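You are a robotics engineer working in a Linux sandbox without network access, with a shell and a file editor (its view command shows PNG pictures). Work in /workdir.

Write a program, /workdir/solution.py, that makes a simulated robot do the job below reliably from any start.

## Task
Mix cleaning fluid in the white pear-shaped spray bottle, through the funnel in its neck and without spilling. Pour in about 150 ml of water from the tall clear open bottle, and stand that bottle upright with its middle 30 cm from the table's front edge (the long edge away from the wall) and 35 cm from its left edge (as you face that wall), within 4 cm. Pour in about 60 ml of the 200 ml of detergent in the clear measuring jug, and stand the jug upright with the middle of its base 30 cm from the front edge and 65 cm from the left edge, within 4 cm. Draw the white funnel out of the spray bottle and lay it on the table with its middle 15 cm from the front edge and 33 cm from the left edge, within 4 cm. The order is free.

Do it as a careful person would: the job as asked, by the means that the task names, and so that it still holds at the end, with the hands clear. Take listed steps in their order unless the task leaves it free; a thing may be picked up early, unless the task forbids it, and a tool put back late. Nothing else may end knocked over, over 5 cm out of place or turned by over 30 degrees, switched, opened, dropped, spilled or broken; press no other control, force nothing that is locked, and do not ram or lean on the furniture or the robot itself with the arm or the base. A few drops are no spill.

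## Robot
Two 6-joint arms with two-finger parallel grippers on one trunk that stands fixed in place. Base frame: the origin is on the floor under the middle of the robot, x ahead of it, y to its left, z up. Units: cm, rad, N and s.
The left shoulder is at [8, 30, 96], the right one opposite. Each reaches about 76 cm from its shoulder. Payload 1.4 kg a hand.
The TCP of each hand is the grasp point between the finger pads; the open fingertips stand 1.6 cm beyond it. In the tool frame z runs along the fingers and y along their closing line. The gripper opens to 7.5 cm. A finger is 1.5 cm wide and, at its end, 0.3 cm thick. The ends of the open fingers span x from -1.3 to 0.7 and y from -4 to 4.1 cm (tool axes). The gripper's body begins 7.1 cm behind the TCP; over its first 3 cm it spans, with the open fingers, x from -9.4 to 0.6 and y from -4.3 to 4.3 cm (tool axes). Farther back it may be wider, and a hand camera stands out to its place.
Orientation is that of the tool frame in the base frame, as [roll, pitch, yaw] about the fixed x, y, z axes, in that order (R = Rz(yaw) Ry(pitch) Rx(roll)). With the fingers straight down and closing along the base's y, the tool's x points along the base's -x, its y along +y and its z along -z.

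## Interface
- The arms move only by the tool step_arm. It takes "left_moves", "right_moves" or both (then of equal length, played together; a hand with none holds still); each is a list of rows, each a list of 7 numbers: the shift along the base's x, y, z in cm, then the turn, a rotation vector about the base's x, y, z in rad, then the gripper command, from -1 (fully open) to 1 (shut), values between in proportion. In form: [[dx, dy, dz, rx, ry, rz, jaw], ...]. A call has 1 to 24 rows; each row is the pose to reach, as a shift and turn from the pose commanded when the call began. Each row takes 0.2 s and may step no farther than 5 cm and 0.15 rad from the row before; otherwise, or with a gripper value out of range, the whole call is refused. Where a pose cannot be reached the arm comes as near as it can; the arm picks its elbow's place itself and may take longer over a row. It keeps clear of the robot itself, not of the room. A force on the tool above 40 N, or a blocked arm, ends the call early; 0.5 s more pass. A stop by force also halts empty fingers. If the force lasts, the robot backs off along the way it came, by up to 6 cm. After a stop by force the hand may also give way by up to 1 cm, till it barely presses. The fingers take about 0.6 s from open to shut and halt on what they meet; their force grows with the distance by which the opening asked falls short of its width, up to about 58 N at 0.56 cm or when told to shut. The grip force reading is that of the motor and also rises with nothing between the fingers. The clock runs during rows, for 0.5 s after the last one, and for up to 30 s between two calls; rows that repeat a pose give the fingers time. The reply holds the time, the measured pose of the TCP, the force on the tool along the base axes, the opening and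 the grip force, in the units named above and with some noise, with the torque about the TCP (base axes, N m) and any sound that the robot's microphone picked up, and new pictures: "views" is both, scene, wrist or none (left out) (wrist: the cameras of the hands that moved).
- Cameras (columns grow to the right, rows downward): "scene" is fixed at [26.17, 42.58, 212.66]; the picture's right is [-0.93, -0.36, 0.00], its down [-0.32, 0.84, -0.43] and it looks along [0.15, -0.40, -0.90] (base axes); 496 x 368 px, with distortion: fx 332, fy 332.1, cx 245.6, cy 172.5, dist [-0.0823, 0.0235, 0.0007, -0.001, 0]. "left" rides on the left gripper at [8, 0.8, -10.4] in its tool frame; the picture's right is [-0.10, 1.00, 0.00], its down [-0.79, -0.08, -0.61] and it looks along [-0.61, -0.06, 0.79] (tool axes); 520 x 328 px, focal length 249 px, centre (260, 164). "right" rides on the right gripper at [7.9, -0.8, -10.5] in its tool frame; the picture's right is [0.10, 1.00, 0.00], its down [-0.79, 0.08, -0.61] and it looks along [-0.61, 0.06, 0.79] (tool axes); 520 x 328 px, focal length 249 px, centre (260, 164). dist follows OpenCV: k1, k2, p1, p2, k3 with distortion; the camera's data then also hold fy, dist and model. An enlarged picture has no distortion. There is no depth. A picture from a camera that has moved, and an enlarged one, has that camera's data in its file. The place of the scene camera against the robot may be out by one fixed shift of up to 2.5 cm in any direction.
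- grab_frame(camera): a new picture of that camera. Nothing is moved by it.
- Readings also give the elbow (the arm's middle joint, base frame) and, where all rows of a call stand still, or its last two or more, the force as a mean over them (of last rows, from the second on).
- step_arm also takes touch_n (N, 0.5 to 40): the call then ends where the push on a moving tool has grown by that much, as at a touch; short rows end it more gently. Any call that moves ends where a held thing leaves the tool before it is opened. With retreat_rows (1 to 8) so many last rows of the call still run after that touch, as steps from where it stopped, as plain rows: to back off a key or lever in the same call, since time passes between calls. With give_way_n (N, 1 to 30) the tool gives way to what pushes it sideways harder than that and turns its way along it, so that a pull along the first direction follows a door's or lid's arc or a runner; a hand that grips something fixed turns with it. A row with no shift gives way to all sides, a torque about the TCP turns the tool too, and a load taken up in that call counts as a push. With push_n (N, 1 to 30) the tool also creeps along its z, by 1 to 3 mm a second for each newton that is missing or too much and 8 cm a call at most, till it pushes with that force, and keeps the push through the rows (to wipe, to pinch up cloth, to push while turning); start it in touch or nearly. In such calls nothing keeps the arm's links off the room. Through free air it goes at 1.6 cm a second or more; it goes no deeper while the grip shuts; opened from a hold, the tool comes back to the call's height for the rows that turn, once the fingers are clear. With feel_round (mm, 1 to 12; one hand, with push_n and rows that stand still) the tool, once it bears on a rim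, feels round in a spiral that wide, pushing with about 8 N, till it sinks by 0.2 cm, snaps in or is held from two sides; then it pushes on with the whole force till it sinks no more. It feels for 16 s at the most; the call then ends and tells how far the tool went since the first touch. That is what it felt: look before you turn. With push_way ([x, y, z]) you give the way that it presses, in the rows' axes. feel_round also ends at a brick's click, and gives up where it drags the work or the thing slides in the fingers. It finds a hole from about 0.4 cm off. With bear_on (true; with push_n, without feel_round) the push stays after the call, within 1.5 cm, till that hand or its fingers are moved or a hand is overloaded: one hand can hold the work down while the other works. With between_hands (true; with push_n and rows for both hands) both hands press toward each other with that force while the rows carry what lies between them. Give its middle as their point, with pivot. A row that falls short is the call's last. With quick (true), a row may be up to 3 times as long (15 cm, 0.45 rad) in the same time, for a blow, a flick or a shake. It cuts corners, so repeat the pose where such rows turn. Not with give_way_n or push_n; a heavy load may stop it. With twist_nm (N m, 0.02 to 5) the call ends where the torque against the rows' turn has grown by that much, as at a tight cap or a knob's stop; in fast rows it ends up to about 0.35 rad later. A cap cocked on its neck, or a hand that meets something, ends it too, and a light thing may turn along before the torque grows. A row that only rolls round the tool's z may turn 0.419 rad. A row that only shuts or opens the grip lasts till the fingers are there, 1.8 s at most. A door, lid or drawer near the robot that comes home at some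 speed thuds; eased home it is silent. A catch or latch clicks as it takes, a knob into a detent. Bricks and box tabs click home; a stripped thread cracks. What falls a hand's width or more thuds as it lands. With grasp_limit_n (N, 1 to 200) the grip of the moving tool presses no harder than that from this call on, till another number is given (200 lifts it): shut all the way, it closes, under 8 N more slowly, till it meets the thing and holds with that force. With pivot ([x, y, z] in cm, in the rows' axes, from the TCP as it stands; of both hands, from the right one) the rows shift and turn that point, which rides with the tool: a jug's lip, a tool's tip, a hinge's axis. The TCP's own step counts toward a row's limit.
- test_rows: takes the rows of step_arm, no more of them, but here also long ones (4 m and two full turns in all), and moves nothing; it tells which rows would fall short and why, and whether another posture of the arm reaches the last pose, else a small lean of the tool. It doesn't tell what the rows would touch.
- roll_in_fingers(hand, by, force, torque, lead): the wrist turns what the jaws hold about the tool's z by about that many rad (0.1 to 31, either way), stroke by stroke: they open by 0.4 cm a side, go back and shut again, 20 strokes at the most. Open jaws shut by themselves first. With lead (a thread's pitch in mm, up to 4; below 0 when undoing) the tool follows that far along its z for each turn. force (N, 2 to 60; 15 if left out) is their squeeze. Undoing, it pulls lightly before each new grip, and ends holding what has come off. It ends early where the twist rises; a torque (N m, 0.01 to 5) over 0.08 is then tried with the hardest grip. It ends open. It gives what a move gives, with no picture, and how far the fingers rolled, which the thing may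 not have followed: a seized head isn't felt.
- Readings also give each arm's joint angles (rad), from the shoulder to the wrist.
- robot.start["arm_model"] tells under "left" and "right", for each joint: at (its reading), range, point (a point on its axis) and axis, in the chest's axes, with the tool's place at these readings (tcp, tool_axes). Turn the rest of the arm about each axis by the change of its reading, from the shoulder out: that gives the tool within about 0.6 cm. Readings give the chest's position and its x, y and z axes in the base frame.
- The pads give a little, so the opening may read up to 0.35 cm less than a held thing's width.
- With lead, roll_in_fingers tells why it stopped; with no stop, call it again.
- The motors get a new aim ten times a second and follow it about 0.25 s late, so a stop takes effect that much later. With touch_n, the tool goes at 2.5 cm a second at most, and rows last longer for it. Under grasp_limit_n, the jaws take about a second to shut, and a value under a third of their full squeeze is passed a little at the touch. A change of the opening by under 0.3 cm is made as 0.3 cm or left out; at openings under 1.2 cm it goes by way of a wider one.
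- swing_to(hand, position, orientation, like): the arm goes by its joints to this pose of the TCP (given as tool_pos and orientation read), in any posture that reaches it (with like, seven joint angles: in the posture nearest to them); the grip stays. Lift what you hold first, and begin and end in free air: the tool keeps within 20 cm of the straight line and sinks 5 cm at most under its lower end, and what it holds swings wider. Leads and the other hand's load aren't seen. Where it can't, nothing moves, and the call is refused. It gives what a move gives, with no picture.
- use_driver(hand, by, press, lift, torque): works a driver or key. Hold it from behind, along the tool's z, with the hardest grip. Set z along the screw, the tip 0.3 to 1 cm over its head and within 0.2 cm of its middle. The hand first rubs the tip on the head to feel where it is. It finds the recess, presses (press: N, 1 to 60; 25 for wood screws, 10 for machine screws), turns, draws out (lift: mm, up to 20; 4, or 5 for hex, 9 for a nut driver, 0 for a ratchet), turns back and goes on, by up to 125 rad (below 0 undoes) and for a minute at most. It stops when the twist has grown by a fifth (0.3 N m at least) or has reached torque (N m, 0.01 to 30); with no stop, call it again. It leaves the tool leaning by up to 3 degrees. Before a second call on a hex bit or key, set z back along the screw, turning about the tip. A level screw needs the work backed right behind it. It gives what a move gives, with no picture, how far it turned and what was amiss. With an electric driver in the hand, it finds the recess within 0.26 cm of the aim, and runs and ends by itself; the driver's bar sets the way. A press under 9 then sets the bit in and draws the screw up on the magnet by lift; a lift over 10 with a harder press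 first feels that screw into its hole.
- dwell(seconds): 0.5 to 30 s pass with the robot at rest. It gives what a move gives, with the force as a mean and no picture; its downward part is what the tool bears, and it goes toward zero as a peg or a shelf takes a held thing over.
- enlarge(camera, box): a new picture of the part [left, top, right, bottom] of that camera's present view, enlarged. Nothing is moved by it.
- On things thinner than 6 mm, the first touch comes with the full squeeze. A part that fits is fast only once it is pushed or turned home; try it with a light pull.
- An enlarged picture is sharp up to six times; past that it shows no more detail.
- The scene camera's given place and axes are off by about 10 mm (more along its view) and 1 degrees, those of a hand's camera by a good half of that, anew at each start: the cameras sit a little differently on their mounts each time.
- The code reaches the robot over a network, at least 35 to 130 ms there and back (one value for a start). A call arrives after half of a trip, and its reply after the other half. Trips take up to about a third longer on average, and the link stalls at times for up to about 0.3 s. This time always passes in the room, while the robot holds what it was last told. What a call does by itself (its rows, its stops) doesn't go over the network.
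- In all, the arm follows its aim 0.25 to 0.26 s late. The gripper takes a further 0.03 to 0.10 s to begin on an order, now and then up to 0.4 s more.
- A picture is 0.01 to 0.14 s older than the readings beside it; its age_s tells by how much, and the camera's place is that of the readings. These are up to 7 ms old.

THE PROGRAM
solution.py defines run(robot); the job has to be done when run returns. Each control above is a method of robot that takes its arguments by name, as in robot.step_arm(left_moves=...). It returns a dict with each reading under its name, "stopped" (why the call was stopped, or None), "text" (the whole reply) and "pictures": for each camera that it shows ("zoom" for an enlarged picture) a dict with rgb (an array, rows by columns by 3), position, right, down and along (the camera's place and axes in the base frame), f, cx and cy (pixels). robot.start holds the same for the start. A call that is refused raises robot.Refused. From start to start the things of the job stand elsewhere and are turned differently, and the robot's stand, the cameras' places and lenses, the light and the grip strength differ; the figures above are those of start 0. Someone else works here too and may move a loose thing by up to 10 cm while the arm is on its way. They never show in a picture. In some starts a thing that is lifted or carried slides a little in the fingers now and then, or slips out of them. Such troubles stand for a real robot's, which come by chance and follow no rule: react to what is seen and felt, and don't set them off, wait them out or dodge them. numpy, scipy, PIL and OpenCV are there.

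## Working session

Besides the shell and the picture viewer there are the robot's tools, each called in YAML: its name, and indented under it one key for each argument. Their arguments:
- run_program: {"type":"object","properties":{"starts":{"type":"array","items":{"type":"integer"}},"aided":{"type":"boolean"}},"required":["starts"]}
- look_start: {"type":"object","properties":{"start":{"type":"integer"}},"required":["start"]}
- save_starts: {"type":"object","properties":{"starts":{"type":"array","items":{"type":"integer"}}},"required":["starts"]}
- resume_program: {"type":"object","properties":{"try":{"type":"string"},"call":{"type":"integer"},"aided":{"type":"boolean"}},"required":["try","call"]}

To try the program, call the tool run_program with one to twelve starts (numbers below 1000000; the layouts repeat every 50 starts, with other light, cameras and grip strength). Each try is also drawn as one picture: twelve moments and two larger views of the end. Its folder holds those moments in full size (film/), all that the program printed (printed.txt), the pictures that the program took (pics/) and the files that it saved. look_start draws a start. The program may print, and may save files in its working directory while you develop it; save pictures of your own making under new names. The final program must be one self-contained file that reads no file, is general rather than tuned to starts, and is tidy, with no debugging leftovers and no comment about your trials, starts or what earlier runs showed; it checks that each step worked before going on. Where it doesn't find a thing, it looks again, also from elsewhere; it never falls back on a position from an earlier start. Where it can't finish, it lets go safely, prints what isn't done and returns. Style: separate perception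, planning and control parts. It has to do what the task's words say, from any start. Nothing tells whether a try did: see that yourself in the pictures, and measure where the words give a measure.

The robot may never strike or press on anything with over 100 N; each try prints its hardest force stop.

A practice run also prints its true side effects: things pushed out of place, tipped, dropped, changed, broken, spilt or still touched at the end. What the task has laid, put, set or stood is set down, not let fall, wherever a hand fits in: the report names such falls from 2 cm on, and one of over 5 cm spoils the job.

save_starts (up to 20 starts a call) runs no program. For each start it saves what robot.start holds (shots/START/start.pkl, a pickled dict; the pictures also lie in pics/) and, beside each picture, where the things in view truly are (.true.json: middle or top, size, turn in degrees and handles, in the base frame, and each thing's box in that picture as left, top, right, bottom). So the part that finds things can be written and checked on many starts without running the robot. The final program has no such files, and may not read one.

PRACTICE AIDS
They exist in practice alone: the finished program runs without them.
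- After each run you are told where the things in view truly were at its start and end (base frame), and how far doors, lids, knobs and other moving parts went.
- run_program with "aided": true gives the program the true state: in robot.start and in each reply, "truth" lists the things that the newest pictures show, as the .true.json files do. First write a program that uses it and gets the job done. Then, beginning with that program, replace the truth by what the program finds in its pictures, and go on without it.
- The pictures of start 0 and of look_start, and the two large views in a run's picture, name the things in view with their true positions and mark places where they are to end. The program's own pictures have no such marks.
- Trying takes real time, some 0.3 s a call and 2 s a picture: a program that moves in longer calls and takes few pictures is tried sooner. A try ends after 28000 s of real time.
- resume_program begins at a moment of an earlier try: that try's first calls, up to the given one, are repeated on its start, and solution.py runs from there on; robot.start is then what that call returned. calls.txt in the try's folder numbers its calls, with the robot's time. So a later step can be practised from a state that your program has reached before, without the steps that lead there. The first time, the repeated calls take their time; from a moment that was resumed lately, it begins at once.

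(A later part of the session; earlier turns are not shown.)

View /workdir/dev/m.png

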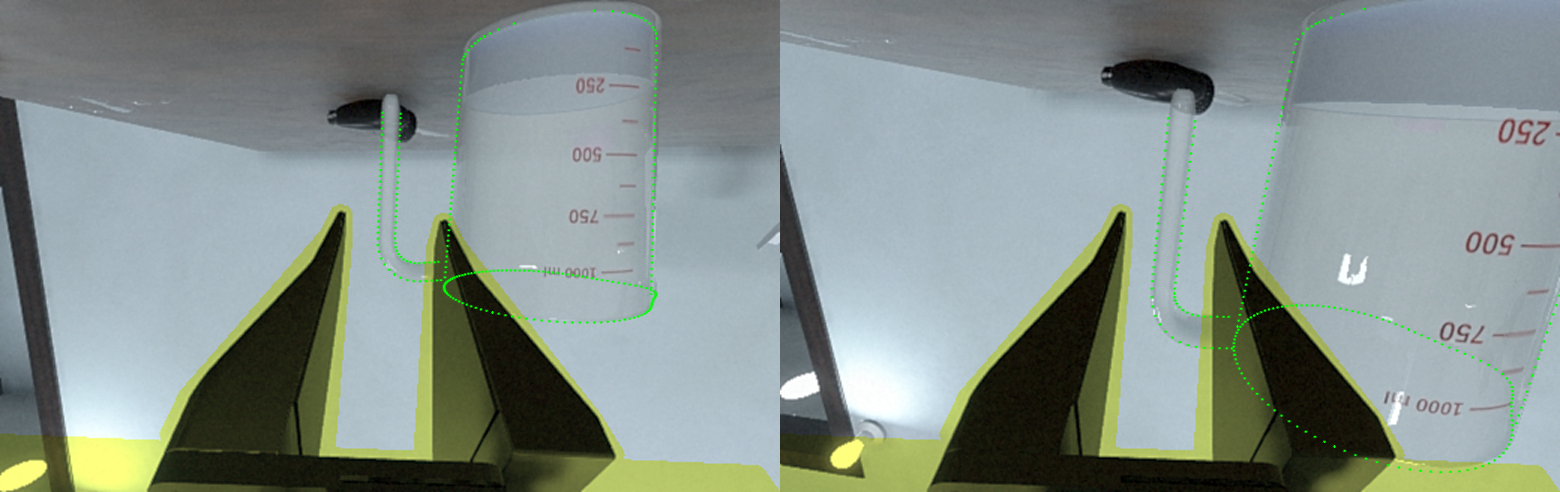

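```bash
cd /workdir && wc -l dev/src/*.py && cat dev/src/10_geometry.py dev/src/20_shapes.py dev/src/25_things.py
```

```text
  116 dev/src/10_geometry.py
   67 dev/src/20_shapes.py
  147 dev/src/25_things.py
   93 dev/src/27_robot.py
  137 dev/src/30_vision.py
  119 dev/src/34_scene.py
   55 dev/src/36_handcam.py
  123 dev/src/38_world.py
  277 dev/src/50_planning.py
  121 dev/src/60_control.py
  173 dev/src/80_job.py
 1428 total
"""Mix cleaning fluid in a spray bottle: pour water and detergent through the funnel, then clear it away.

Parts: geometry, models, perception, planning, control, and the job itself.
Lengths are in cm, volumes in ml, forces in N, angles in rad; a pose is a 4 x 4 matrix.
"""
from collections import namedtuple

import cv2
import numpy as np
from scipy import ndimage
from scipy.sparse.csgraph import dijkstra
from scipy.spatial.distance import cdist
from scipy.spatial.transform import Rotation, Slerp


class Trouble(Exception):
    """A step did not work."""


# ----------------------------------------------------------------------------------------------
# Geometry
# ----------------------------------------------------------------------------------------------

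DEG = np.pi / 180
UP = np.array([0.0, 0.0, 1.0])


def unit(v):
    return v / (np.linalg.norm(v, axis=-1, keepdims=True) + 1e-12)


def wrap(angle):
    return (angle + np.pi) % (2 * np.pi) - np.pi


def heading(angle):
    """The level unit vector(s) at this angle from the x axis."""
    angle = np.asarray(angle, float)
    return np.stack([np.cos(angle), np.sin(angle), np.zeros_like(angle)], -1)


def bearing(v):
    return np.arctan2(v[..., 1], v[..., 0])


def dot(a, b):
    return (a * b).sum(-1)


def make_pose(position=(0, 0, 0), rotvec=(0, 0, 0)):
    """One pose, or a stack of them."""
    position, rotvec = np.broadcast_arrays(position, rotvec)
    pose = np.tile(np.eye(4), position.shape[:-1] + (1, 1))
    turns = Rotation.from_rotvec(np.array(rotvec, float).reshape(-1, 3)).as_matrix()
    pose[..., :3, :3], pose[..., :3, 3] = turns.reshape(position.shape + (3,)), position
    return pose


def shift(x=0.0, y=0.0, z=0.0):
    return make_pose(np.stack(np.broadcast_arrays(x, y, z), -1))


def turn(x=0.0, y=0.0, z=0.0):
    return make_pose(rotvec=np.stack(np.broadcast_arrays(x, y, z), -1))


def inverse(pose):
    return np.linalg.inv(pose)


def apply(pose, points):
    """Points (n, 3) or one point, moved by one pose or by each of a stack of poses."""
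    points = np.asarray(points, float)
    if points.ndim == 1:
        return pose[..., :3, :3] @ points + pose[..., :3, 3]
    return points @ np.swapaxes(pose[..., :3, :3], -1, -2) + pose[..., None, :3, 3]


def nudge(step, centre):
    """The motion that turns by step[3:6] about the centre and shifts by step[0:3]."""
    return make_pose(centre + step[..., :3], step[..., 3:6]) @ make_pose(-centre)


def difference(pose, origin):
    """Shift and rotation vector from one pose to another, in the axes both are given in."""
    rotvec = Rotation.from_matrix(pose[:3, :3] @ origin[:3, :3].T).as_rotvec()
    return np.r_[pose[:3, 3] - origin[:3, 3], rotvec]


def tilt_of(pose):
    return np.arccos(np.clip(pose[2, 2], -1, 1))


def between(start, end, step=2.0, angle=0.08):
    """Evenly spaced poses on the straight way from start (left out) to end."""
    change = difference(end, start)
    count = int(np.ceil(max(np.linalg.norm(change[:3]) / step, np.linalg.norm(change[3:]) / angle, 1)))
    parts = np.linspace(0, 1, count + 1)[1:, None]
    return nudge(parts * change, start[:3, 3]) @ start


def resample(points, spacing):
    """A polyline with its points evenly spaced."""
    points = np.asarray(points, float)
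    length = np.r_[0, np.cumsum(np.linalg.norm(np.diff(points, axis=0), axis=1))]
    at = np.linspace(0, length[-1], max(2, int(round(length[-1] / spacing)) + 1))
    return np.stack([np.interp(at, length, column) for column in points.T], -1)


def lattice(*axes):
    return np.stack(np.meshgrid(*axes, indexing="ij"), -1).reshape(-1, len(axes))


def span(half, step):
    count = int(round(half / step))
    return np.arange(-count, count + 1) * step
# ----------------------------------------------------------------------------------------------
# Models: outlines of the things
#
# An outline is a function from the eye's place to the points and tangents of the edges seen from
# there, all in the thing's own frame: the origin lies under its axis and z points up.
# ----------------------------------------------------------------------------------------------

SPACING = 0.35


def curve(points, spacing=SPACING):
    """An edge that is seen from everywhere."""
    points = resample(points, spacing)
    tangents = unit(np.gradient(points, axis=0))
    return lambda eye: (points, tangents)


def ring(radius, height):
    return curve(radius * heading(np.linspace(0, 2 * np.pi, 90)) + height * UP)


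def revolved(profile, opaque=False):
    """The silhouette of a solid of revolution, whose profile lists (radius, height) from below."""
    fine = ndimage.gaussian_filter1d(resample(profile, 0.01), 8, axis=0, mode="nearest")[30:-30]
    radius, height = fine.T
    inward, outward = unit(np.gradient(fine, axis=0)).T

    def outline(eye):
        cosine = (radius + inward * (eye[2] - height) / np.maximum(outward, 1e-6)) / np.hypot(*eye[:2])
        seen = np.abs(cosine) < 1
        angle = np.arccos(np.clip(cosine, -1, 1))
        steps = np.hypot(0.01, radius * np.gradient(angle)) * seen
        picks = np.unique(np.searchsorted(np.cumsum(steps), np.arange(SPACING / 2, steps.sum(), SPACING)))
        radial = heading(bearing(eye) + np.r_[angle[picks], -angle[picks]])
        picks = np.r_[picks, picks]
        points = radius[picks, None] * radial + height[picks, None] * UP
        rays = unit(eye - points)
        tangents = unit(np.cross(outward[picks, None] * radial - inward[picks, None] * UP, rays))
        if opaque:
            probes = points + np.arange(1.0, 22.0)[:, None, None] * rays
            walls = np.interp(probes[..., 2], height, radius, left=0, right=0)
            clear = (np.hypot(probes[..., 0], probes[..., 1]) > walls - 0.1).all(0)
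            points, tangents = points[clear], tangents[clear]
        return points, tangents

    return outline


def bent_bar(path, thickness, width):
    """The silhouette of an oval bar along a path of (x, z) points; its width lies along y."""
    path = ndimage.gaussian_filter1d(resample(path, SPACING), 1, axis=0, mode="nearest")
    middle = np.insert(path, 1, 0, axis=1)
    along = unit(np.gradient(middle, axis=0))
    wide = np.array([0, width / 2, 0])
    thick = np.cross(along, [0, thickness / 2, 0])

    def outline(eye):
        side = unit(np.cross(along, eye - middle))
        share = unit(np.stack([(side * thick).sum(1), side @ wide], -1))
        reach = share[:, :1] * thick + share[:, 1:] * wide
        return np.r_[middle + reach, middle - reach], np.r_[along, along]

    return outline


def joined(*outlines):
    return lambda eye: tuple(map(np.concatenate, zip(*(outline(eye) for outline in outlines))))
def jug_rim():
    angle = np.linspace(-np.pi, np.pi, 361)
    return curve((5.97 + spout_bulge(angle))[:, None] * heading(angle) + 14.47 * UP)


def spout_bulge(angle):
    """How far the jug's rim stands out at this angle from its spout."""
    return np.interp(np.abs(angle) / DEG, [0, 4, 8, 14, 20, 28, 36], [1.22, 1.14, 0.96, 0.61, 0.29, 0.07, 0])


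def funnel_rim(height):
    """The funnel's rim with its tab, which points along x. From below, the cone hides the far side."""
    tab = np.r_[[[4.75, -1, 0]], [5.72, 0, 0] + 0.96 * heading(np.linspace(-1.8, 1.8, 20)), [[4.75, 1, 0]]]
    whole = joined(curve(4.87 * heading(np.linspace(0.25, 2 * np.pi - 0.25, 80)) + height * UP),
                   curve(tab + height * UP, 0.2))

    def outline(eye):
        points, tangents = whole(eye)
        seen = (eye[2] > height) | (((eye - points) * points)[:, :2].sum(1) > 0)
        return points[seen], tangents[seen]

    return outline


def column(*levels):
    """Balls (x, y, z, radius) on the axis, from (height, radius) pairs."""
    return np.array([(0, 0, height, radius) for height, radius in levels], float)


def wreath(distance, height, radius, count):
    centres = distance * heading(np.arange(count) * 2 * np.pi / count) + height * UP
    return np.c_[centres, np.full(count, radius)]


def place_balls(pose, balls):
    centres = apply(pose, balls[:, :3])
    return np.concatenate([centres, np.broadcast_to(balls[:, 3:], centres[..., :1].shape)], -1)


class Thing:
    """What is known of a thing beforehand: its outline, its weight, and balls that fill it, for keeping clear."""

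    def __init__(self, name, height, weight, balls, body, outline=None):
        self.name = name
        self.middle = height / 2 * UP
        self.weight = weight
        self.balls = balls
        self.body = body                    # the part of the outline that is the same all round
        self.outline = outline or body
        self.round = outline is None

    def load(self, volume=0.0, tilt=0.0):
        """Its centre of gravity and its weight."""
        return np.r_[self.middle, self.weight]


class Vessel(Thing):
    """A thing that is poured from, over a lip on its +x side."""

    CELL = 0.25

    def __init__(self, name, height, weight, balls, body, outline, bore, lip, bulge=None):
        super().__init__(name, height, weight, balls, body, outline)
        self.bore = np.array(bore, float)   # (inner radius, height) from the floor up
        self.lip = np.array(lip, float)
        heights = np.arange(self.bore[0, 1] + self.CELL / 2, height, self.CELL)
        cells = lattice(span(7.5, self.CELL), span(6, self.CELL), heights)
        wall = np.interp(cells[:, 2], self.bore[:, 1], self.bore[:, 0]) + (bulge(cells) if bulge else 0)
        shares = np.clip((wall - np.hypot(cells[:, 0], cells[:, 1])) / self.CELL + 0.5, 0, 1)
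        self.cells, self.volumes = cells[shares > 0], shares[shares > 0] * self.CELL ** 3

    def volume_under(self, point, up):
        """What the vessel holds with the surface through this point; both are given in its own frame."""
        return float(self.volumes @ np.clip((point - self.cells) @ up / self.CELL + 0.5, 0, 1))

    def tilt_keeping(self, volume):
        """The tilt toward the lip at which just this much stays in."""
        tilts = np.arange(100, 10, -2) * DEG
        return float(np.interp(volume, [self.volume_under(self.lip, up) for up in turn(y=tilts)[:, 2, :3]], tilts))

    def filled(self, volume, up):
        """The cells that this much liquid fills, from the lowest to the highest."""
        order = np.argsort(self.cells @ up)
        return self.cells[order[:np.searchsorted(np.cumsum(self.volumes[order]), volume) + 1]]

    def load(self, volume=0.0, tilt=0.0):
        liquid = LIQUID_WEIGHT * volume
        centre = self.filled(volume, turn(y=tilt)[2, :3]).mean(0)
        return np.r_[(self.weight * self.middle + liquid * centre) / (self.weight + liquid), self.weight + liquid]


LIQUID_WEIGHT = 0.0099  # N / ml
TABLE_HEIGHT = 92.0
TABLE_DEPTH, TABLE_WIDTH, TABLE_THICKNESS = 81.3, 119.4, 1.6

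FUNNEL_SEAT = 12.6      # height of the funnel's tip in the spray bottle
FUNNEL_HEIGHT = 9.7
FUNNEL_MIDDLE = (0.95, 0, FUNNEL_HEIGHT / 2)
FUNNEL_CONE = [(1.08, 3.95), (4.6, 8.55), (4.66, 9.55)]
FUNNEL_BALLS = np.r_[column((0.6, 0.7), (2, 0.8), (3.4, 1.1), (5.5, 2.0)), wreath(2.3, 7.3, 1.4, 8),
                     wreath(3.9, 8.8, 1.1, 16), [[5.8, 0, 9.3, 0.9]]]
FUNNEL = Thing("funnel", FUNNEL_HEIGHT, 0.2, FUNNEL_BALLS, None,
               joined(revolved([(0, 0), (0.5, 0), (0.72, 3.2)] + FUNNEL_CONE, True), funnel_rim(FUNNEL_HEIGHT)))

PEAR = [(0, 0), (4.22, 0), (4.89, 0.5), (5.25, 1.2), (5.4, 2.2), (5.32, 3.5), (4.68, 6), (3.57, 9), (2.35, 12),
        (1.76, 13.5), (1.33, 14.2), (1.33, 16.5)]
BARE_SPRAYER = Thing("spray bottle", 16.5, 0.5, column((3, 5.6), (7, 4.3), (10, 3.2), (12.8, 2.2), (15.3, 1.7)),
                     joined(revolved(PEAR, True), ring(1.3, 16.5)))
SPRAYER_WALL = revolved(PEAR + [(radius, height + FUNNEL_SEAT) for radius, height in FUNNEL_CONE], True)
SPRAYER_TOP = FUNNEL_SEAT + FUNNEL_HEIGHT
SPRAYER = Thing("spray bottle with the funnel", SPRAYER_TOP, 0.7,
                np.r_[BARE_SPRAYER.balls, place_balls(shift(z=FUNNEL_SEAT), FUNNEL_BALLS)],
                joined(SPRAYER_WALL, ring(4.87, SPRAYER_TOP)), joined(SPRAYER_WALL, funnel_rim(SPRAYER_TOP)))

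BOTTLE = Vessel("water bottle", 22.9, 0.6,
                np.r_[column(*((height, 3.05) for height in np.linspace(3, 18.4, 8))),
                      wreath(1.9, 1, 1.2, 6), wreath(1.3, 22.1, 1.0, 6)],
                joined(revolved([(0, 0), (2.42, 0), (2.75, 0.17), (2.87, 0.55), (2.87, 19.0), (2.17, 20.3),
                                 (2.12, 22.9), (0, 22.9)]), ring(2.11, 22.85)), None,
                bore=[(2.75, 0.3), (2.75, 19.0), (1.98, 20.3), (1.98, 22.9)], lip=(2.0, 0, 22.9))

JUG_WALL = revolved([(0, 0), (4.75, 0), (5.05, 0.35), (5.95, 14.2)])
JUG_HANDLE = [(-6.2, 13.27), (-7.75, 13.38), (-8.45, 13.24), (-9.05, 12.83), (-9.46, 12.22), (-9.6, 11.5), (-9.3, 3.4)]
JUG = Vessel("measuring jug", 14.5, 1.75,
             np.r_[wreath(3.6, 1.6, 1.9, 10), wreath(3.4, 5, 2.3, 8), wreath(3.6, 9, 2.3, 8),
                   wreath(4.5, 13, 1.7, 14), [[6.2, 0, 13.7, 1.0], [-7.3, 0, 13.2, 1.2]],
                   [(-9.4, 0, height, 1.2) for height in np.linspace(3.8, 12.5, 6)]],
             joined(JUG_WALL, ring(5.97, 14.47)), joined(JUG_WALL, jug_rim(), bent_bar(JUG_HANDLE, 1.1, 2.15)),
             bore=[(4.85, 0.3), (5.77, 14.5)], lip=(5.77, 0, 14.5),
             bulge=lambda cells: spout_bulge(bearing(cells)) * np.clip((cells[:, 2] - 10.5) / 4, 0, 1))


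def table_outline(eye):
    """The table's silhouette. Its frame lies at the front left corner of the top; x points to the wall."""
    corners = np.array([(0, 0, 0), (0, -TABLE_WIDTH, 0), (TABLE_DEPTH, -TABLE_WIDTH, 0), (TABLE_DEPTH, 0, 0)])
    edges = []
    for start, end in zip(corners, np.roll(corners, -1, 0)):
        along = unit(end - start)
        drop = TABLE_THICKNESS * UP * (np.cross(along, UP) @ (eye - start) > 0)
        edges.append(curve([start + 5 * along - drop, end - 5 * along - drop], 1.0))
    return joined(*edges)(eye)


def standing(places):
    """The pose(s) of a thing upright on the table, from (x, y, yaw)."""
    x, y, yaw = np.moveaxis(np.asarray(places, float), -1, 0)
    return shift(x, y, TABLE_HEIGHT) @ turn(z=yaw)
```

```bash
cd /workdir && cat dev/src/27_robot.py dev/src/30_vision.py dev/src/34_scene.py
```

```text
# ----------------------------------------------------------------------------------------------
# Models: the robot
# ----------------------------------------------------------------------------------------------

SIDES = {"left": 1, "right": -1}
FULL_OPENING = 7.5
FINGER_EDGE = [(-3.86, 0, -3), (-0.65, 0, 1.62), (0.6, 0, 1.6), (0.6, 0.26, 1.6), (0.63, 0.72, -1.13), (0.78, 2.11, -4.8)]


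def finger_outline(side):
    """What a hand's camera sees of its open fingers, in the tool's frame. The hands mirror each other."""
    finger = np.array(FINGER_EDGE) + [0, FULL_OPENING / 2, 0]
    heel = [(1.12, -5.79, -6.3), (-0.4, -5.79, -6.3)]
    carrier = [(1.12, 2.3, -6.5), (1.12, 0.34, -6.5), (1.12, 0.34, -7.1)]
    return joined(*(curve(np.array(edge) * [1, SIDES[side], 1], 0.15)
                    for edge in (finger, finger * [1, -1, 1], heel, carrier)))


def gripper_blocks(opening):
    """The corners of convex blocks that cover the fingers and their rails, in the tool's frame."""
    heel = lattice([-9.4, 1.15], [0, 2.2], [-6.3])
    tip, root = (np.array(corners) + [0, opening / 2, 0] for corners
                 in (FINGER_EDGE[:5], [*FINGER_EDGE[:3], *FINGER_EDGE[4:], (0.8, 2.35, -5.4), *heel]))
    return [tip, root, tip * [1, -1, 1], root * [1, -1, 1], lattice([-9, 1.2], [-6.2, 6.2], [-6.5, -10])]


SHOULDER = np.array([6.0, 30.0, 96.0])      # on the left arm's first axis
SHOULDER_OFFSET, UPPER_ARM, FOREARM, WRIST_LINK, ELBOW_KINK = 2.0, 26.4, 25.23, 7.4, 0.24
WRIST = np.array([-4.4, 0.0, -16.62])       # where the last two axes meet, in the tool's frame
JOINT_RANGES = np.array([(-2.0, 2.0), (-1.536, 1.536), (0.0, 3.054), (-1.536, 1.536), (-1.536, 1.536), (-2.059, 2.059)])
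STIFFNESS = np.array([8000, 8000, 8000, 1000, 1000, 1000.0])    # N cm / rad


def shoulder_of(side):
    return SHOULDER * [1, SIDES[side], 1]


def joints_for(side, poses):
    """The joint angles for poses of the tool, and the room (rad) that they leave; under 0 is out of reach."""
    x, z = poses[..., :3, 0], poses[..., :3, 2]
    wrist = apply(poses, WRIST) - shoulder_of(side)
    swing = bearing(wrist)
    out, across = heading(swing), heading(swing + np.pi / 2)
    rise = np.arctan2(z[..., 2], dot(z, out))
    under = np.sin(rise)[..., None] * out - np.cos(rise)[..., None] * UP
    far = dot(wrist, out) - SHOULDER_OFFSET - WRIST_LINK * np.cos(rise)
    high = wrist[..., 2] - WRIST_LINK * np.sin(rise)
    bend = np.arccos(np.clip((far ** 2 + high ** 2 - UPPER_ARM ** 2 - FOREARM ** 2) / (2 * UPPER_ARM * FOREARM), -1, 1))
    lean = np.arctan2(far, high) - np.arctan2(FOREARM * np.sin(bend), UPPER_ARM + FOREARM * np.cos(bend))
    joints = np.stack([swing, lean, bend + ELBOW_KINK, np.pi / 2 - lean - bend - ELBOW_KINK - rise,
                       np.arcsin(np.clip(dot(z, across), -1, 1)),
                       np.arctan2(dot(np.cross(under, x), z), dot(under, x))], -1)
    room = np.minimum(joints - JOINT_RANGES[:, 0], JOINT_RANGES[:, 1] - joints).min(-1)
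    return joints, np.minimum(room, (UPPER_ARM + FOREARM - np.hypot(far, high)) / 15)


def skeleton(side, joints):
    """For joint angles: a point on each axis, each axis, and the tool's pose."""
    swing, lean, elbow, nod, wave, roll = np.moveaxis(joints, -1, 0)
    first = make_pose(shoulder_of(side)) @ turn(z=swing)
    second = first @ shift(SHOULDER_OFFSET) @ turn(y=lean)
    third = second @ shift(z=UPPER_ARM) @ turn(y=elbow - ELBOW_KINK)
    fourth = third @ shift(z=FOREARM) @ turn(y=nod + ELBOW_KINK)
    fifth = fourth @ shift(z=WRIST_LINK) @ turn(x=-wave)
    points = np.stack([frame[..., :3, 3] for frame in (first, second, third, fourth, fifth, fifth)], -2)
    axes = np.stack([first[..., :3, 2], *[first[..., :3, 1]] * 3, -fifth[..., :3, 0], fifth[..., :3, 2]], -2)
    return points, axes, fifth @ turn(z=roll) @ make_pose(-WRIST)


def sag(side, joints, load):
    """How far the joints give under a load: (x, y, z) in the tool's frame, and the weight."""
    points, axes, tool = skeleton(side, joints)
    centre = (tool @ make_pose(load[..., :3]))[..., None, :3, 3]
    return load[..., 3:] * dot(axes, np.cross(centre - points, -UP)) / STIFFNESS


def hand_balls(opening):
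    finger = np.array([(-0.3, 0, 0.4, 1.2), (-1.2, 0, -2, 1.8), (-1, 0.4, -5, 2.0), (-4.3, 0.4, -5.5, 2.0),
                       (-7.6, 0.2, -7.3, 2.0)]) + [0, opening / 2, 0, 0]
    half = np.r_[finger, [(-1.2, 2.6, -8.3, 2.3), (-4.4, 2.6, -8.3, 2.3), (-7.4, 2.6, -8.3, 2.2)]]
    motor = [(-4.4, 0, -11.5, 3.4), (-4.4, 0, -16, 4.2), (-8.5, 0, -16.6, 3.5)]
    camera = [(1.5, 0, -12.2, 2.0), (5.3, 0, -12.2, 1.8), (9.1, 0, -11.7, 1.8)]
    return np.r_[half, half * [1, -1, 1, 1], motor, camera]


def arm_balls(side, joints):
    """Balls that fill the links of an arm, without its hand."""
    points = skeleton(side, joints)[0]
    shares = np.linspace(0.2, 1, 5)[:, None]
    centres = np.concatenate([points[..., k, None, :] * (1 - shares) + points[..., k + 1, None, :] * shares
                              for k in (1, 2)], -2)
    radii = np.array([5, 5, 5, 5.5, 7.5, 7, 6, 5, 4.5, 4.5])[:, None]
    return np.concatenate([centres, np.broadcast_to(radii, centres[..., :1].shape)], -1)
# ----------------------------------------------------------------------------------------------
# Perception: fitting outlines to pictures
# ----------------------------------------------------------------------------------------------


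class Picture:
    """An undistorted picture, its pinhole camera and its edges."""

    def __init__(self, rgb, focal, centre):
        self.rgb = np.asarray(rgb, np.float32)
        self.focal = focal
        self.centre = np.asarray(centre, float)
        self.hidden = np.zeros(self.rgb.shape[:2], np.uint8)
        smooth = cv2.GaussianBlur(self.rgb, (0, 0), 0.9)
        dx, dy = (cv2.Sobel(smooth, cv2.CV_32F, a, 1 - a, scale=1 / 8) for a in (1, 0))
        self.tensor = np.stack([(dx * dx).sum(2), (dx * dy).sum(2), (dy * dy).sum(2)], -1)
        self.grain = float(np.median(self.tensor[::3, ::3, 0] + self.tensor[::3, ::3, 2])) + 0.05
        self._fields = {}

    def project(self, points):
        """Pixels of points given in the camera's frame."""
        return self.centre + self.focal * points[..., :2] / np.maximum(points[..., 2:], 0.1)

    def shows(self, pixels):
        rows, columns = self.hidden.shape
        x, y = np.rint(pixels[..., 0]).astype(int), np.rint(pixels[..., 1]).astype(int)
        inside = (x > 2) & (x < columns - 3) & (y > 2) & (y < rows - 3)
        return inside & (self.hidden[y * inside, x * inside] == 0)

    def hide(self, corners, margin):
        """Leaves out of all fits what lies behind a convex body, given in the camera's frame."""
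        hull = cv2.convexHull(np.rint(np.clip(self.project(corners), -9000, 9000)).astype(np.int32))
        cv2.fillConvexPoly(self.hidden, hull, 1)
        cv2.polylines(self.hidden, [hull], True, 1, 2 * margin)

    def hide_balls(self, balls):
        """Leaves out of all fits what lies behind balls, given in the camera's frame."""
        balls = balls[balls[:, 2] > 1.5 * balls[:, 3]]
        for pixel, radius in zip(self.project(balls[:, :3]), self.focal * balls[:, 3] / balls[:, 2]):
            cv2.circle(self.hidden, (int(pixel[0]), int(pixel[1])), int(radius), 1, -1)

    def field(self, blur):
        """Edge directions as vectors of twice the angle, of length near 1 on any clear edge."""
        if blur not in self._fields:
            xx, xy, yy = np.moveaxis(cv2.GaussianBlur(self.tensor, (0, 0), 0.6), -1, 0)
            field = np.stack([xx - yy, 2 * xy], -1) / (xx + yy + 5 * self.grain)[..., None]
            self._fields[blur] = cv2.GaussianBlur(field, (0, 0), blur) if blur else field
        return self._fields[blur]


def sample(image, pixels):
    """The image's values at pixels of shape (n, m, 2)."""
    pixels = pixels.astype(np.float32)
    return cv2.remap(image, pixels[..., 0], pixels[..., 1], cv2.INTER_LINEAR, borderMode=cv2.BORDER_REPLICATE)


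def trace(picture, poses, points, tangents):
    """Pixels and normals of edge points, for poses of the thing in the camera's frame."""
    pixels = picture.project(apply(poses, points))
    along = unit(picture.project(apply(poses, points + 0.05 * tangents)) - pixels)
    return pixels, along[..., ::-1] * [1, -1]


def agreement(picture, outline, poses, blur=0):
    """For each of some nearby poses in the camera's frame, the share (to 1) of the outline that lies on edges."""
    points, tangents = outline(inverse(poses[::len(poses) // 50 + 1])[:, :3, 3].mean(0))
    if blur:
        points, tangents = points[::2], tangents[::2]
    scores = []
    for part in np.array_split(poses, len(poses) // 1500 + 1):
        pixels, normals = trace(picture, part, points, tangents)
        field = sample(picture.field(blur), pixels)
        x, y = normals[..., 0], normals[..., 1]
        match = np.maximum(field[..., 0] * (x * x - y * y) + field[..., 1] * 2 * x * y, -0.3)
        shown = picture.shows(pixels)
        scores.append((match * shown).sum(1) / (0.9 * shown.sum(1) + 0.1 * len(points)))
    return np.concatenate(scores)


def nearest_edges(picture, pixels, normals, reach):
    """How far along each normal the likeliest edge lies, and how much it is to be trusted."""
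    steps = np.arange(-reach - 1, reach + 1.25, 0.5)
    probes = pixels[:, None] + steps[:, None] * normals[:, None]
    aside = (normals[:, ::-1] * [1.5, -1.5])[:, None]
    xx, xy, yy = np.moveaxis(sum(sample(picture.tensor, probes + k * aside) for k in (-1, 0, 1)) / 3, -1, 0)
    x, y = normals[:, :1], normals[:, 1:]
    across = np.maximum(xx * x * x + 2 * xy * x * y + yy * y * y, 0)
    trust = np.maximum(2 * across - xx - yy, 0) / (xx + yy + 5 * picture.grain)
    strength = ndimage.gaussian_filter1d(np.sqrt(across), 0.8, axis=1)
    before, at, after = strength[:, :-2], strength[:, 1:-1], strength[:, 2:]
    steps, trust = steps[1:-1], trust[:, 1:-1] * ((at >= before) & (at > after))
    best = np.arange(len(pixels)), (trust * at ** 0.25 * np.exp(-(steps / reach) ** 2)).argmax(1)
    fraction = (after - before)[best] / np.maximum((2 * at - before - after)[best], 1e-6) / 4
    return steps[best[1]] + np.clip(fraction, -0.25, 0.25), trust[best] ** 2 * picture.shows(pixels)


def refine(picture, outline, pose_of, start, spread, reaches=(8, 5, 3, 2, 2)):
    """Pulls an outline onto the edges of a picture.

    pose_of maps unknowns to the outline's pose in the camera's frame; they are expected within
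    their spread of zero. Returns the unknowns and the agreement reached.
    """
    values, spread = np.array(start, float), np.asarray(spread, float)
    for reach in reaches:
        pose = pose_of(values)
        points, tangents = outline(inverse(pose)[:3, 3])
        pixels, normals = trace(picture, pose, points, tangents)
        offsets, trust = nearest_edges(picture, pixels, normals, reach)
        varied = picture.project(apply(pose_of(values + 0.01 * np.diag(spread)), points))
        slopes = dot(varied - pixels, normals) / 0.01
        step = np.zeros(len(values))
        for _ in range(4):
            weights = trust / (1 + ((step @ slopes - offsets) / (0.4 * reach)) ** 2) / (1.5 + 0.3 * reach) ** 2
            weighted = slopes * weights
            step = np.linalg.solve(weighted @ slopes.T + np.eye(len(values)), weighted @ offsets - values / spread)
        values += step * spread
    return values, agreement(picture, outline, pose_of(values)[None])[0]


def best_apart(scores, places, count, distance):
    """Indices of the best scores whose places lie at least this far from each other."""
    scores, chosen = scores.copy(), []
    while len(chosen) < count and np.isfinite(scores.max()):
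        chosen.append(scores.argmax())
        scores[np.linalg.norm(places - places[chosen[-1]], axis=1) < distance] = -np.inf
    return chosen


def fit(picture, outline, pose_of, spread, count=8000):
    """Like refine, but first searches all over the spread for where to start."""
    draws = np.r_[np.zeros((1, len(spread))), np.random.default_rng(0).normal(0, 1.2, (count, len(spread)))]
    poses = pose_of(draws * spread)
    scores = agreement(picture, outline, poses, 2.5) - 0.001 * dot(draws, draws)
    middle = outline(inverse(poses[0])[:3, 3])[0].mean(0)
    fits = [refine(picture, outline, pose_of, draws[index] * spread, spread, (10, 7, 5, 3, 2, 2))
            for index in best_apart(scores, apply(poses, middle), 6, 0.6)]
    return max(fits, key=lambda each: each[1] - 0.002 * np.sum((each[0] / spread) ** 2))
# ----------------------------------------------------------------------------------------------
# Perception: the scene camera
# ----------------------------------------------------------------------------------------------


def camera_pose(data):
    pose = make_pose(data["position"])
    pose[:3, :3] = Rotation.from_matrix(np.c_[data["right"], data["down"], data["along"]]).as_matrix()
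    return pose


def as_picture(data):
    return Picture(data["rgb"], data["f"], (data["cx"], data["cy"]))


class SceneCamera:
    """The fixed camera. The table's edges put its pose right; then it finds what stands on the table."""

    ZOOM = 2.6

    def __init__(self, robot):
        self.robot = robot
        self.data = robot.start["pictures"]["scene"]
        self.pose = camera_pose(self.data)
        self.size = np.array(self.data["rgb"].shape[1::-1])
        self.centre = np.array([self.data["cx"], self.data["cy"]])

    def _enlarge(self, corner, size):
        box = [int(value) for value in np.r_[corner, corner + size]]
        return self.robot.enlarge(camera="scene", box=box)["pictures"]["zoom"]

    def panorama(self):
        """The whole view, put together from nine enlarged pictures."""
        size = tuple(int(side) for side in self.size * self.ZOOM)
        focal, centre = self.data["f"] * self.ZOOM, self.centre * self.ZOOM
        rgb, missing = np.zeros((size[1], size[0], 3), np.uint8), np.ones(size[::-1], np.uint8)
        for corner in lattice([0, 0.32, 0.64], [0, 0.32, 0.64]):
            part = self._enlarge(corner * self.size, 0.36 * self.size)
            scale = focal / part["f"]
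            warp = np.c_[scale * np.eye(2), centre - scale * np.array([part["cx"], part["cy"]])]
            filled = cv2.erode((part["rgb"].max(2) > 0).astype(np.uint8), np.ones((3, 3)), borderValue=0)
            fresh = cv2.warpAffine(filled, warp, size, flags=cv2.INTER_NEAREST) * missing > 0
            rgb[fresh] = cv2.warpAffine(np.asarray(part["rgb"], np.uint8), warp, size)[fresh]
            missing[fresh] = 0
        picture = Picture(rgb, focal, centre)
        picture.hidden = cv2.dilate(missing, np.ones((9, 9)))
        return picture

    def close_up(self, point, half):
        """An enlarged picture that reaches this far to each side of the point."""
        local = apply(inverse(self.pose), point)
        ray = local[:2] / local[2]
        pixel = self.centre + self.data["f"] * ray * (1 + self.data.get("dist", [0])[0] * ray @ ray)
        size = self.size * min(1.0, 2 * half * self.data["f"] / local[2] / self.size[1])
        return as_picture(self._enlarge(np.clip(pixel - size / 2, 0, self.size - size), size))

    def find_table(self, panorama):
        """The pose of the table's front left corner. Also corrects the camera's own pose."""
        small = cv2.resize(panorama.rgb, None, fx=1 / 3, fy=1 / 3, interpolation=cv2.INTER_AREA) + 6
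        warmth = 150 * np.log(small[..., :1] / small[..., 1:2])
        coarse = Picture(np.dstack([warmth, warmth, 20 * np.log(small[..., 1:2])]),
                         panorama.focal / 3, (panorama.centre - 1) / 3)
        coarse.hidden = cv2.dilate(cv2.resize(panorama.hidden, small.shape[1::-1]), np.ones((5, 5)))
        given = camera_pose(self.data)
        places = lattice(np.arange(15, 55, 1.0), np.arange(5, 85, 1.0), [0])
        scores = agreement(coarse, table_outline, inverse(given) @ standing(places), 3)
        spread = [1.5] * 3 + [1.2 * DEG] * 3 + [500, 500, 0.3 * DEG]

        def pose_of(values):
            return inverse(nudge(values, given[:3, 3]) @ given) @ standing(values[..., 6:])

        fits = [refine(coarse, table_outline, pose_of, np.r_[np.zeros(6), places[i]], spread, (12, 8, 5, 3, 2))
                for i in best_apart(scores, places, 5, 3)]
        values, quality = max(fits, key=lambda each: each[1])
        if quality < 0.4:
            raise Trouble("the table's edges were not found")
        values, _ = refine(panorama, table_outline, pose_of, values, spread, (4, 3, 2))
        self.pose = nudge(values, given[:3, 3]) @ given
        return standing(values[6:])

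    def find(self, picture, thing, spots):
        """The best place for the thing, upright on one of these (x, y) spots, and how well it fits."""
        view = inverse(self.pose)
        places = np.c_[spots, np.zeros(len(spots))]
        blocks = np.unique((spots - spots.min(0)) // 16, axis=0, return_inverse=True)[1].ravel()
        scores = np.zeros(len(places))
        for block in range(blocks.max() + 1):
            scores[blocks == block] = agreement(picture, thing.body, view @ standing(places[blocks == block]), 1.5)
        spread = [3, 3, 0.25, 0.6 * DEG, 0.6 * DEG, 20 * DEG]

        def settle(pose, outline, reaches):
            values, quality = refine(picture, outline, lambda step: view @ nudge(step, pose[:3, 3]) @ pose,
                                     np.zeros(6), spread, reaches)
            return nudge(values, pose[:3, 3]) @ pose, quality

        fits = []
        for index in best_apart(scores, places, 8, 1.2):
            pose, quality = settle(standing(places[index]), thing.body, (6, 4, 2))
            if not thing.round:
                turned = pose @ turn(z=np.arange(0, 360, 3) * DEG)
                marks = [agreement(picture, thing.outline, view @ each[None])[0] for each in turned]
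                pose, quality = settle(turned[np.argmax(marks)], thing.outline, (3, 2))
            fits.append((pose, quality))
            if quality > 0.75:
                break
        pose, quality = max(fits, key=lambda each: each[1])
        middle, eye = apply(pose, thing.middle), self.pose[:3, 3]
        middle = eye + (middle - eye) * (TABLE_HEIGHT + thing.middle[2] - eye[2]) / (middle - eye)[2]
        return standing([*middle[:2], bearing(pose[:3, 0])]), quality

    def find_clutter(self, panorama, table):
        """Balls over whatever else lies on the table, which is told by its sharp edges."""
        cell = 2.5
        cells = apply(table, lattice(np.arange(4, 60, cell), np.arange(4 - TABLE_WIDTH, -3, cell), [2.0]))
        pixels = panorama.project(apply(inverse(self.pose), cells[:, None] + lattice(span(1, 0.25), span(1, 0.25), [0])))
        shades = np.log(cv2.GaussianBlur(panorama.rgb, (0, 0), 1) + 8)
        sharp = cv2.morphologyEx(shades, cv2.MORPH_GRADIENT, np.ones((5, 5))).max(2)
        taken = ((sample(sharp, pixels) > 0.55) & panorama.shows(pixels)).mean(1) > 0.2
        return np.c_[cells[taken], np.full(taken.sum(), cell)]
```

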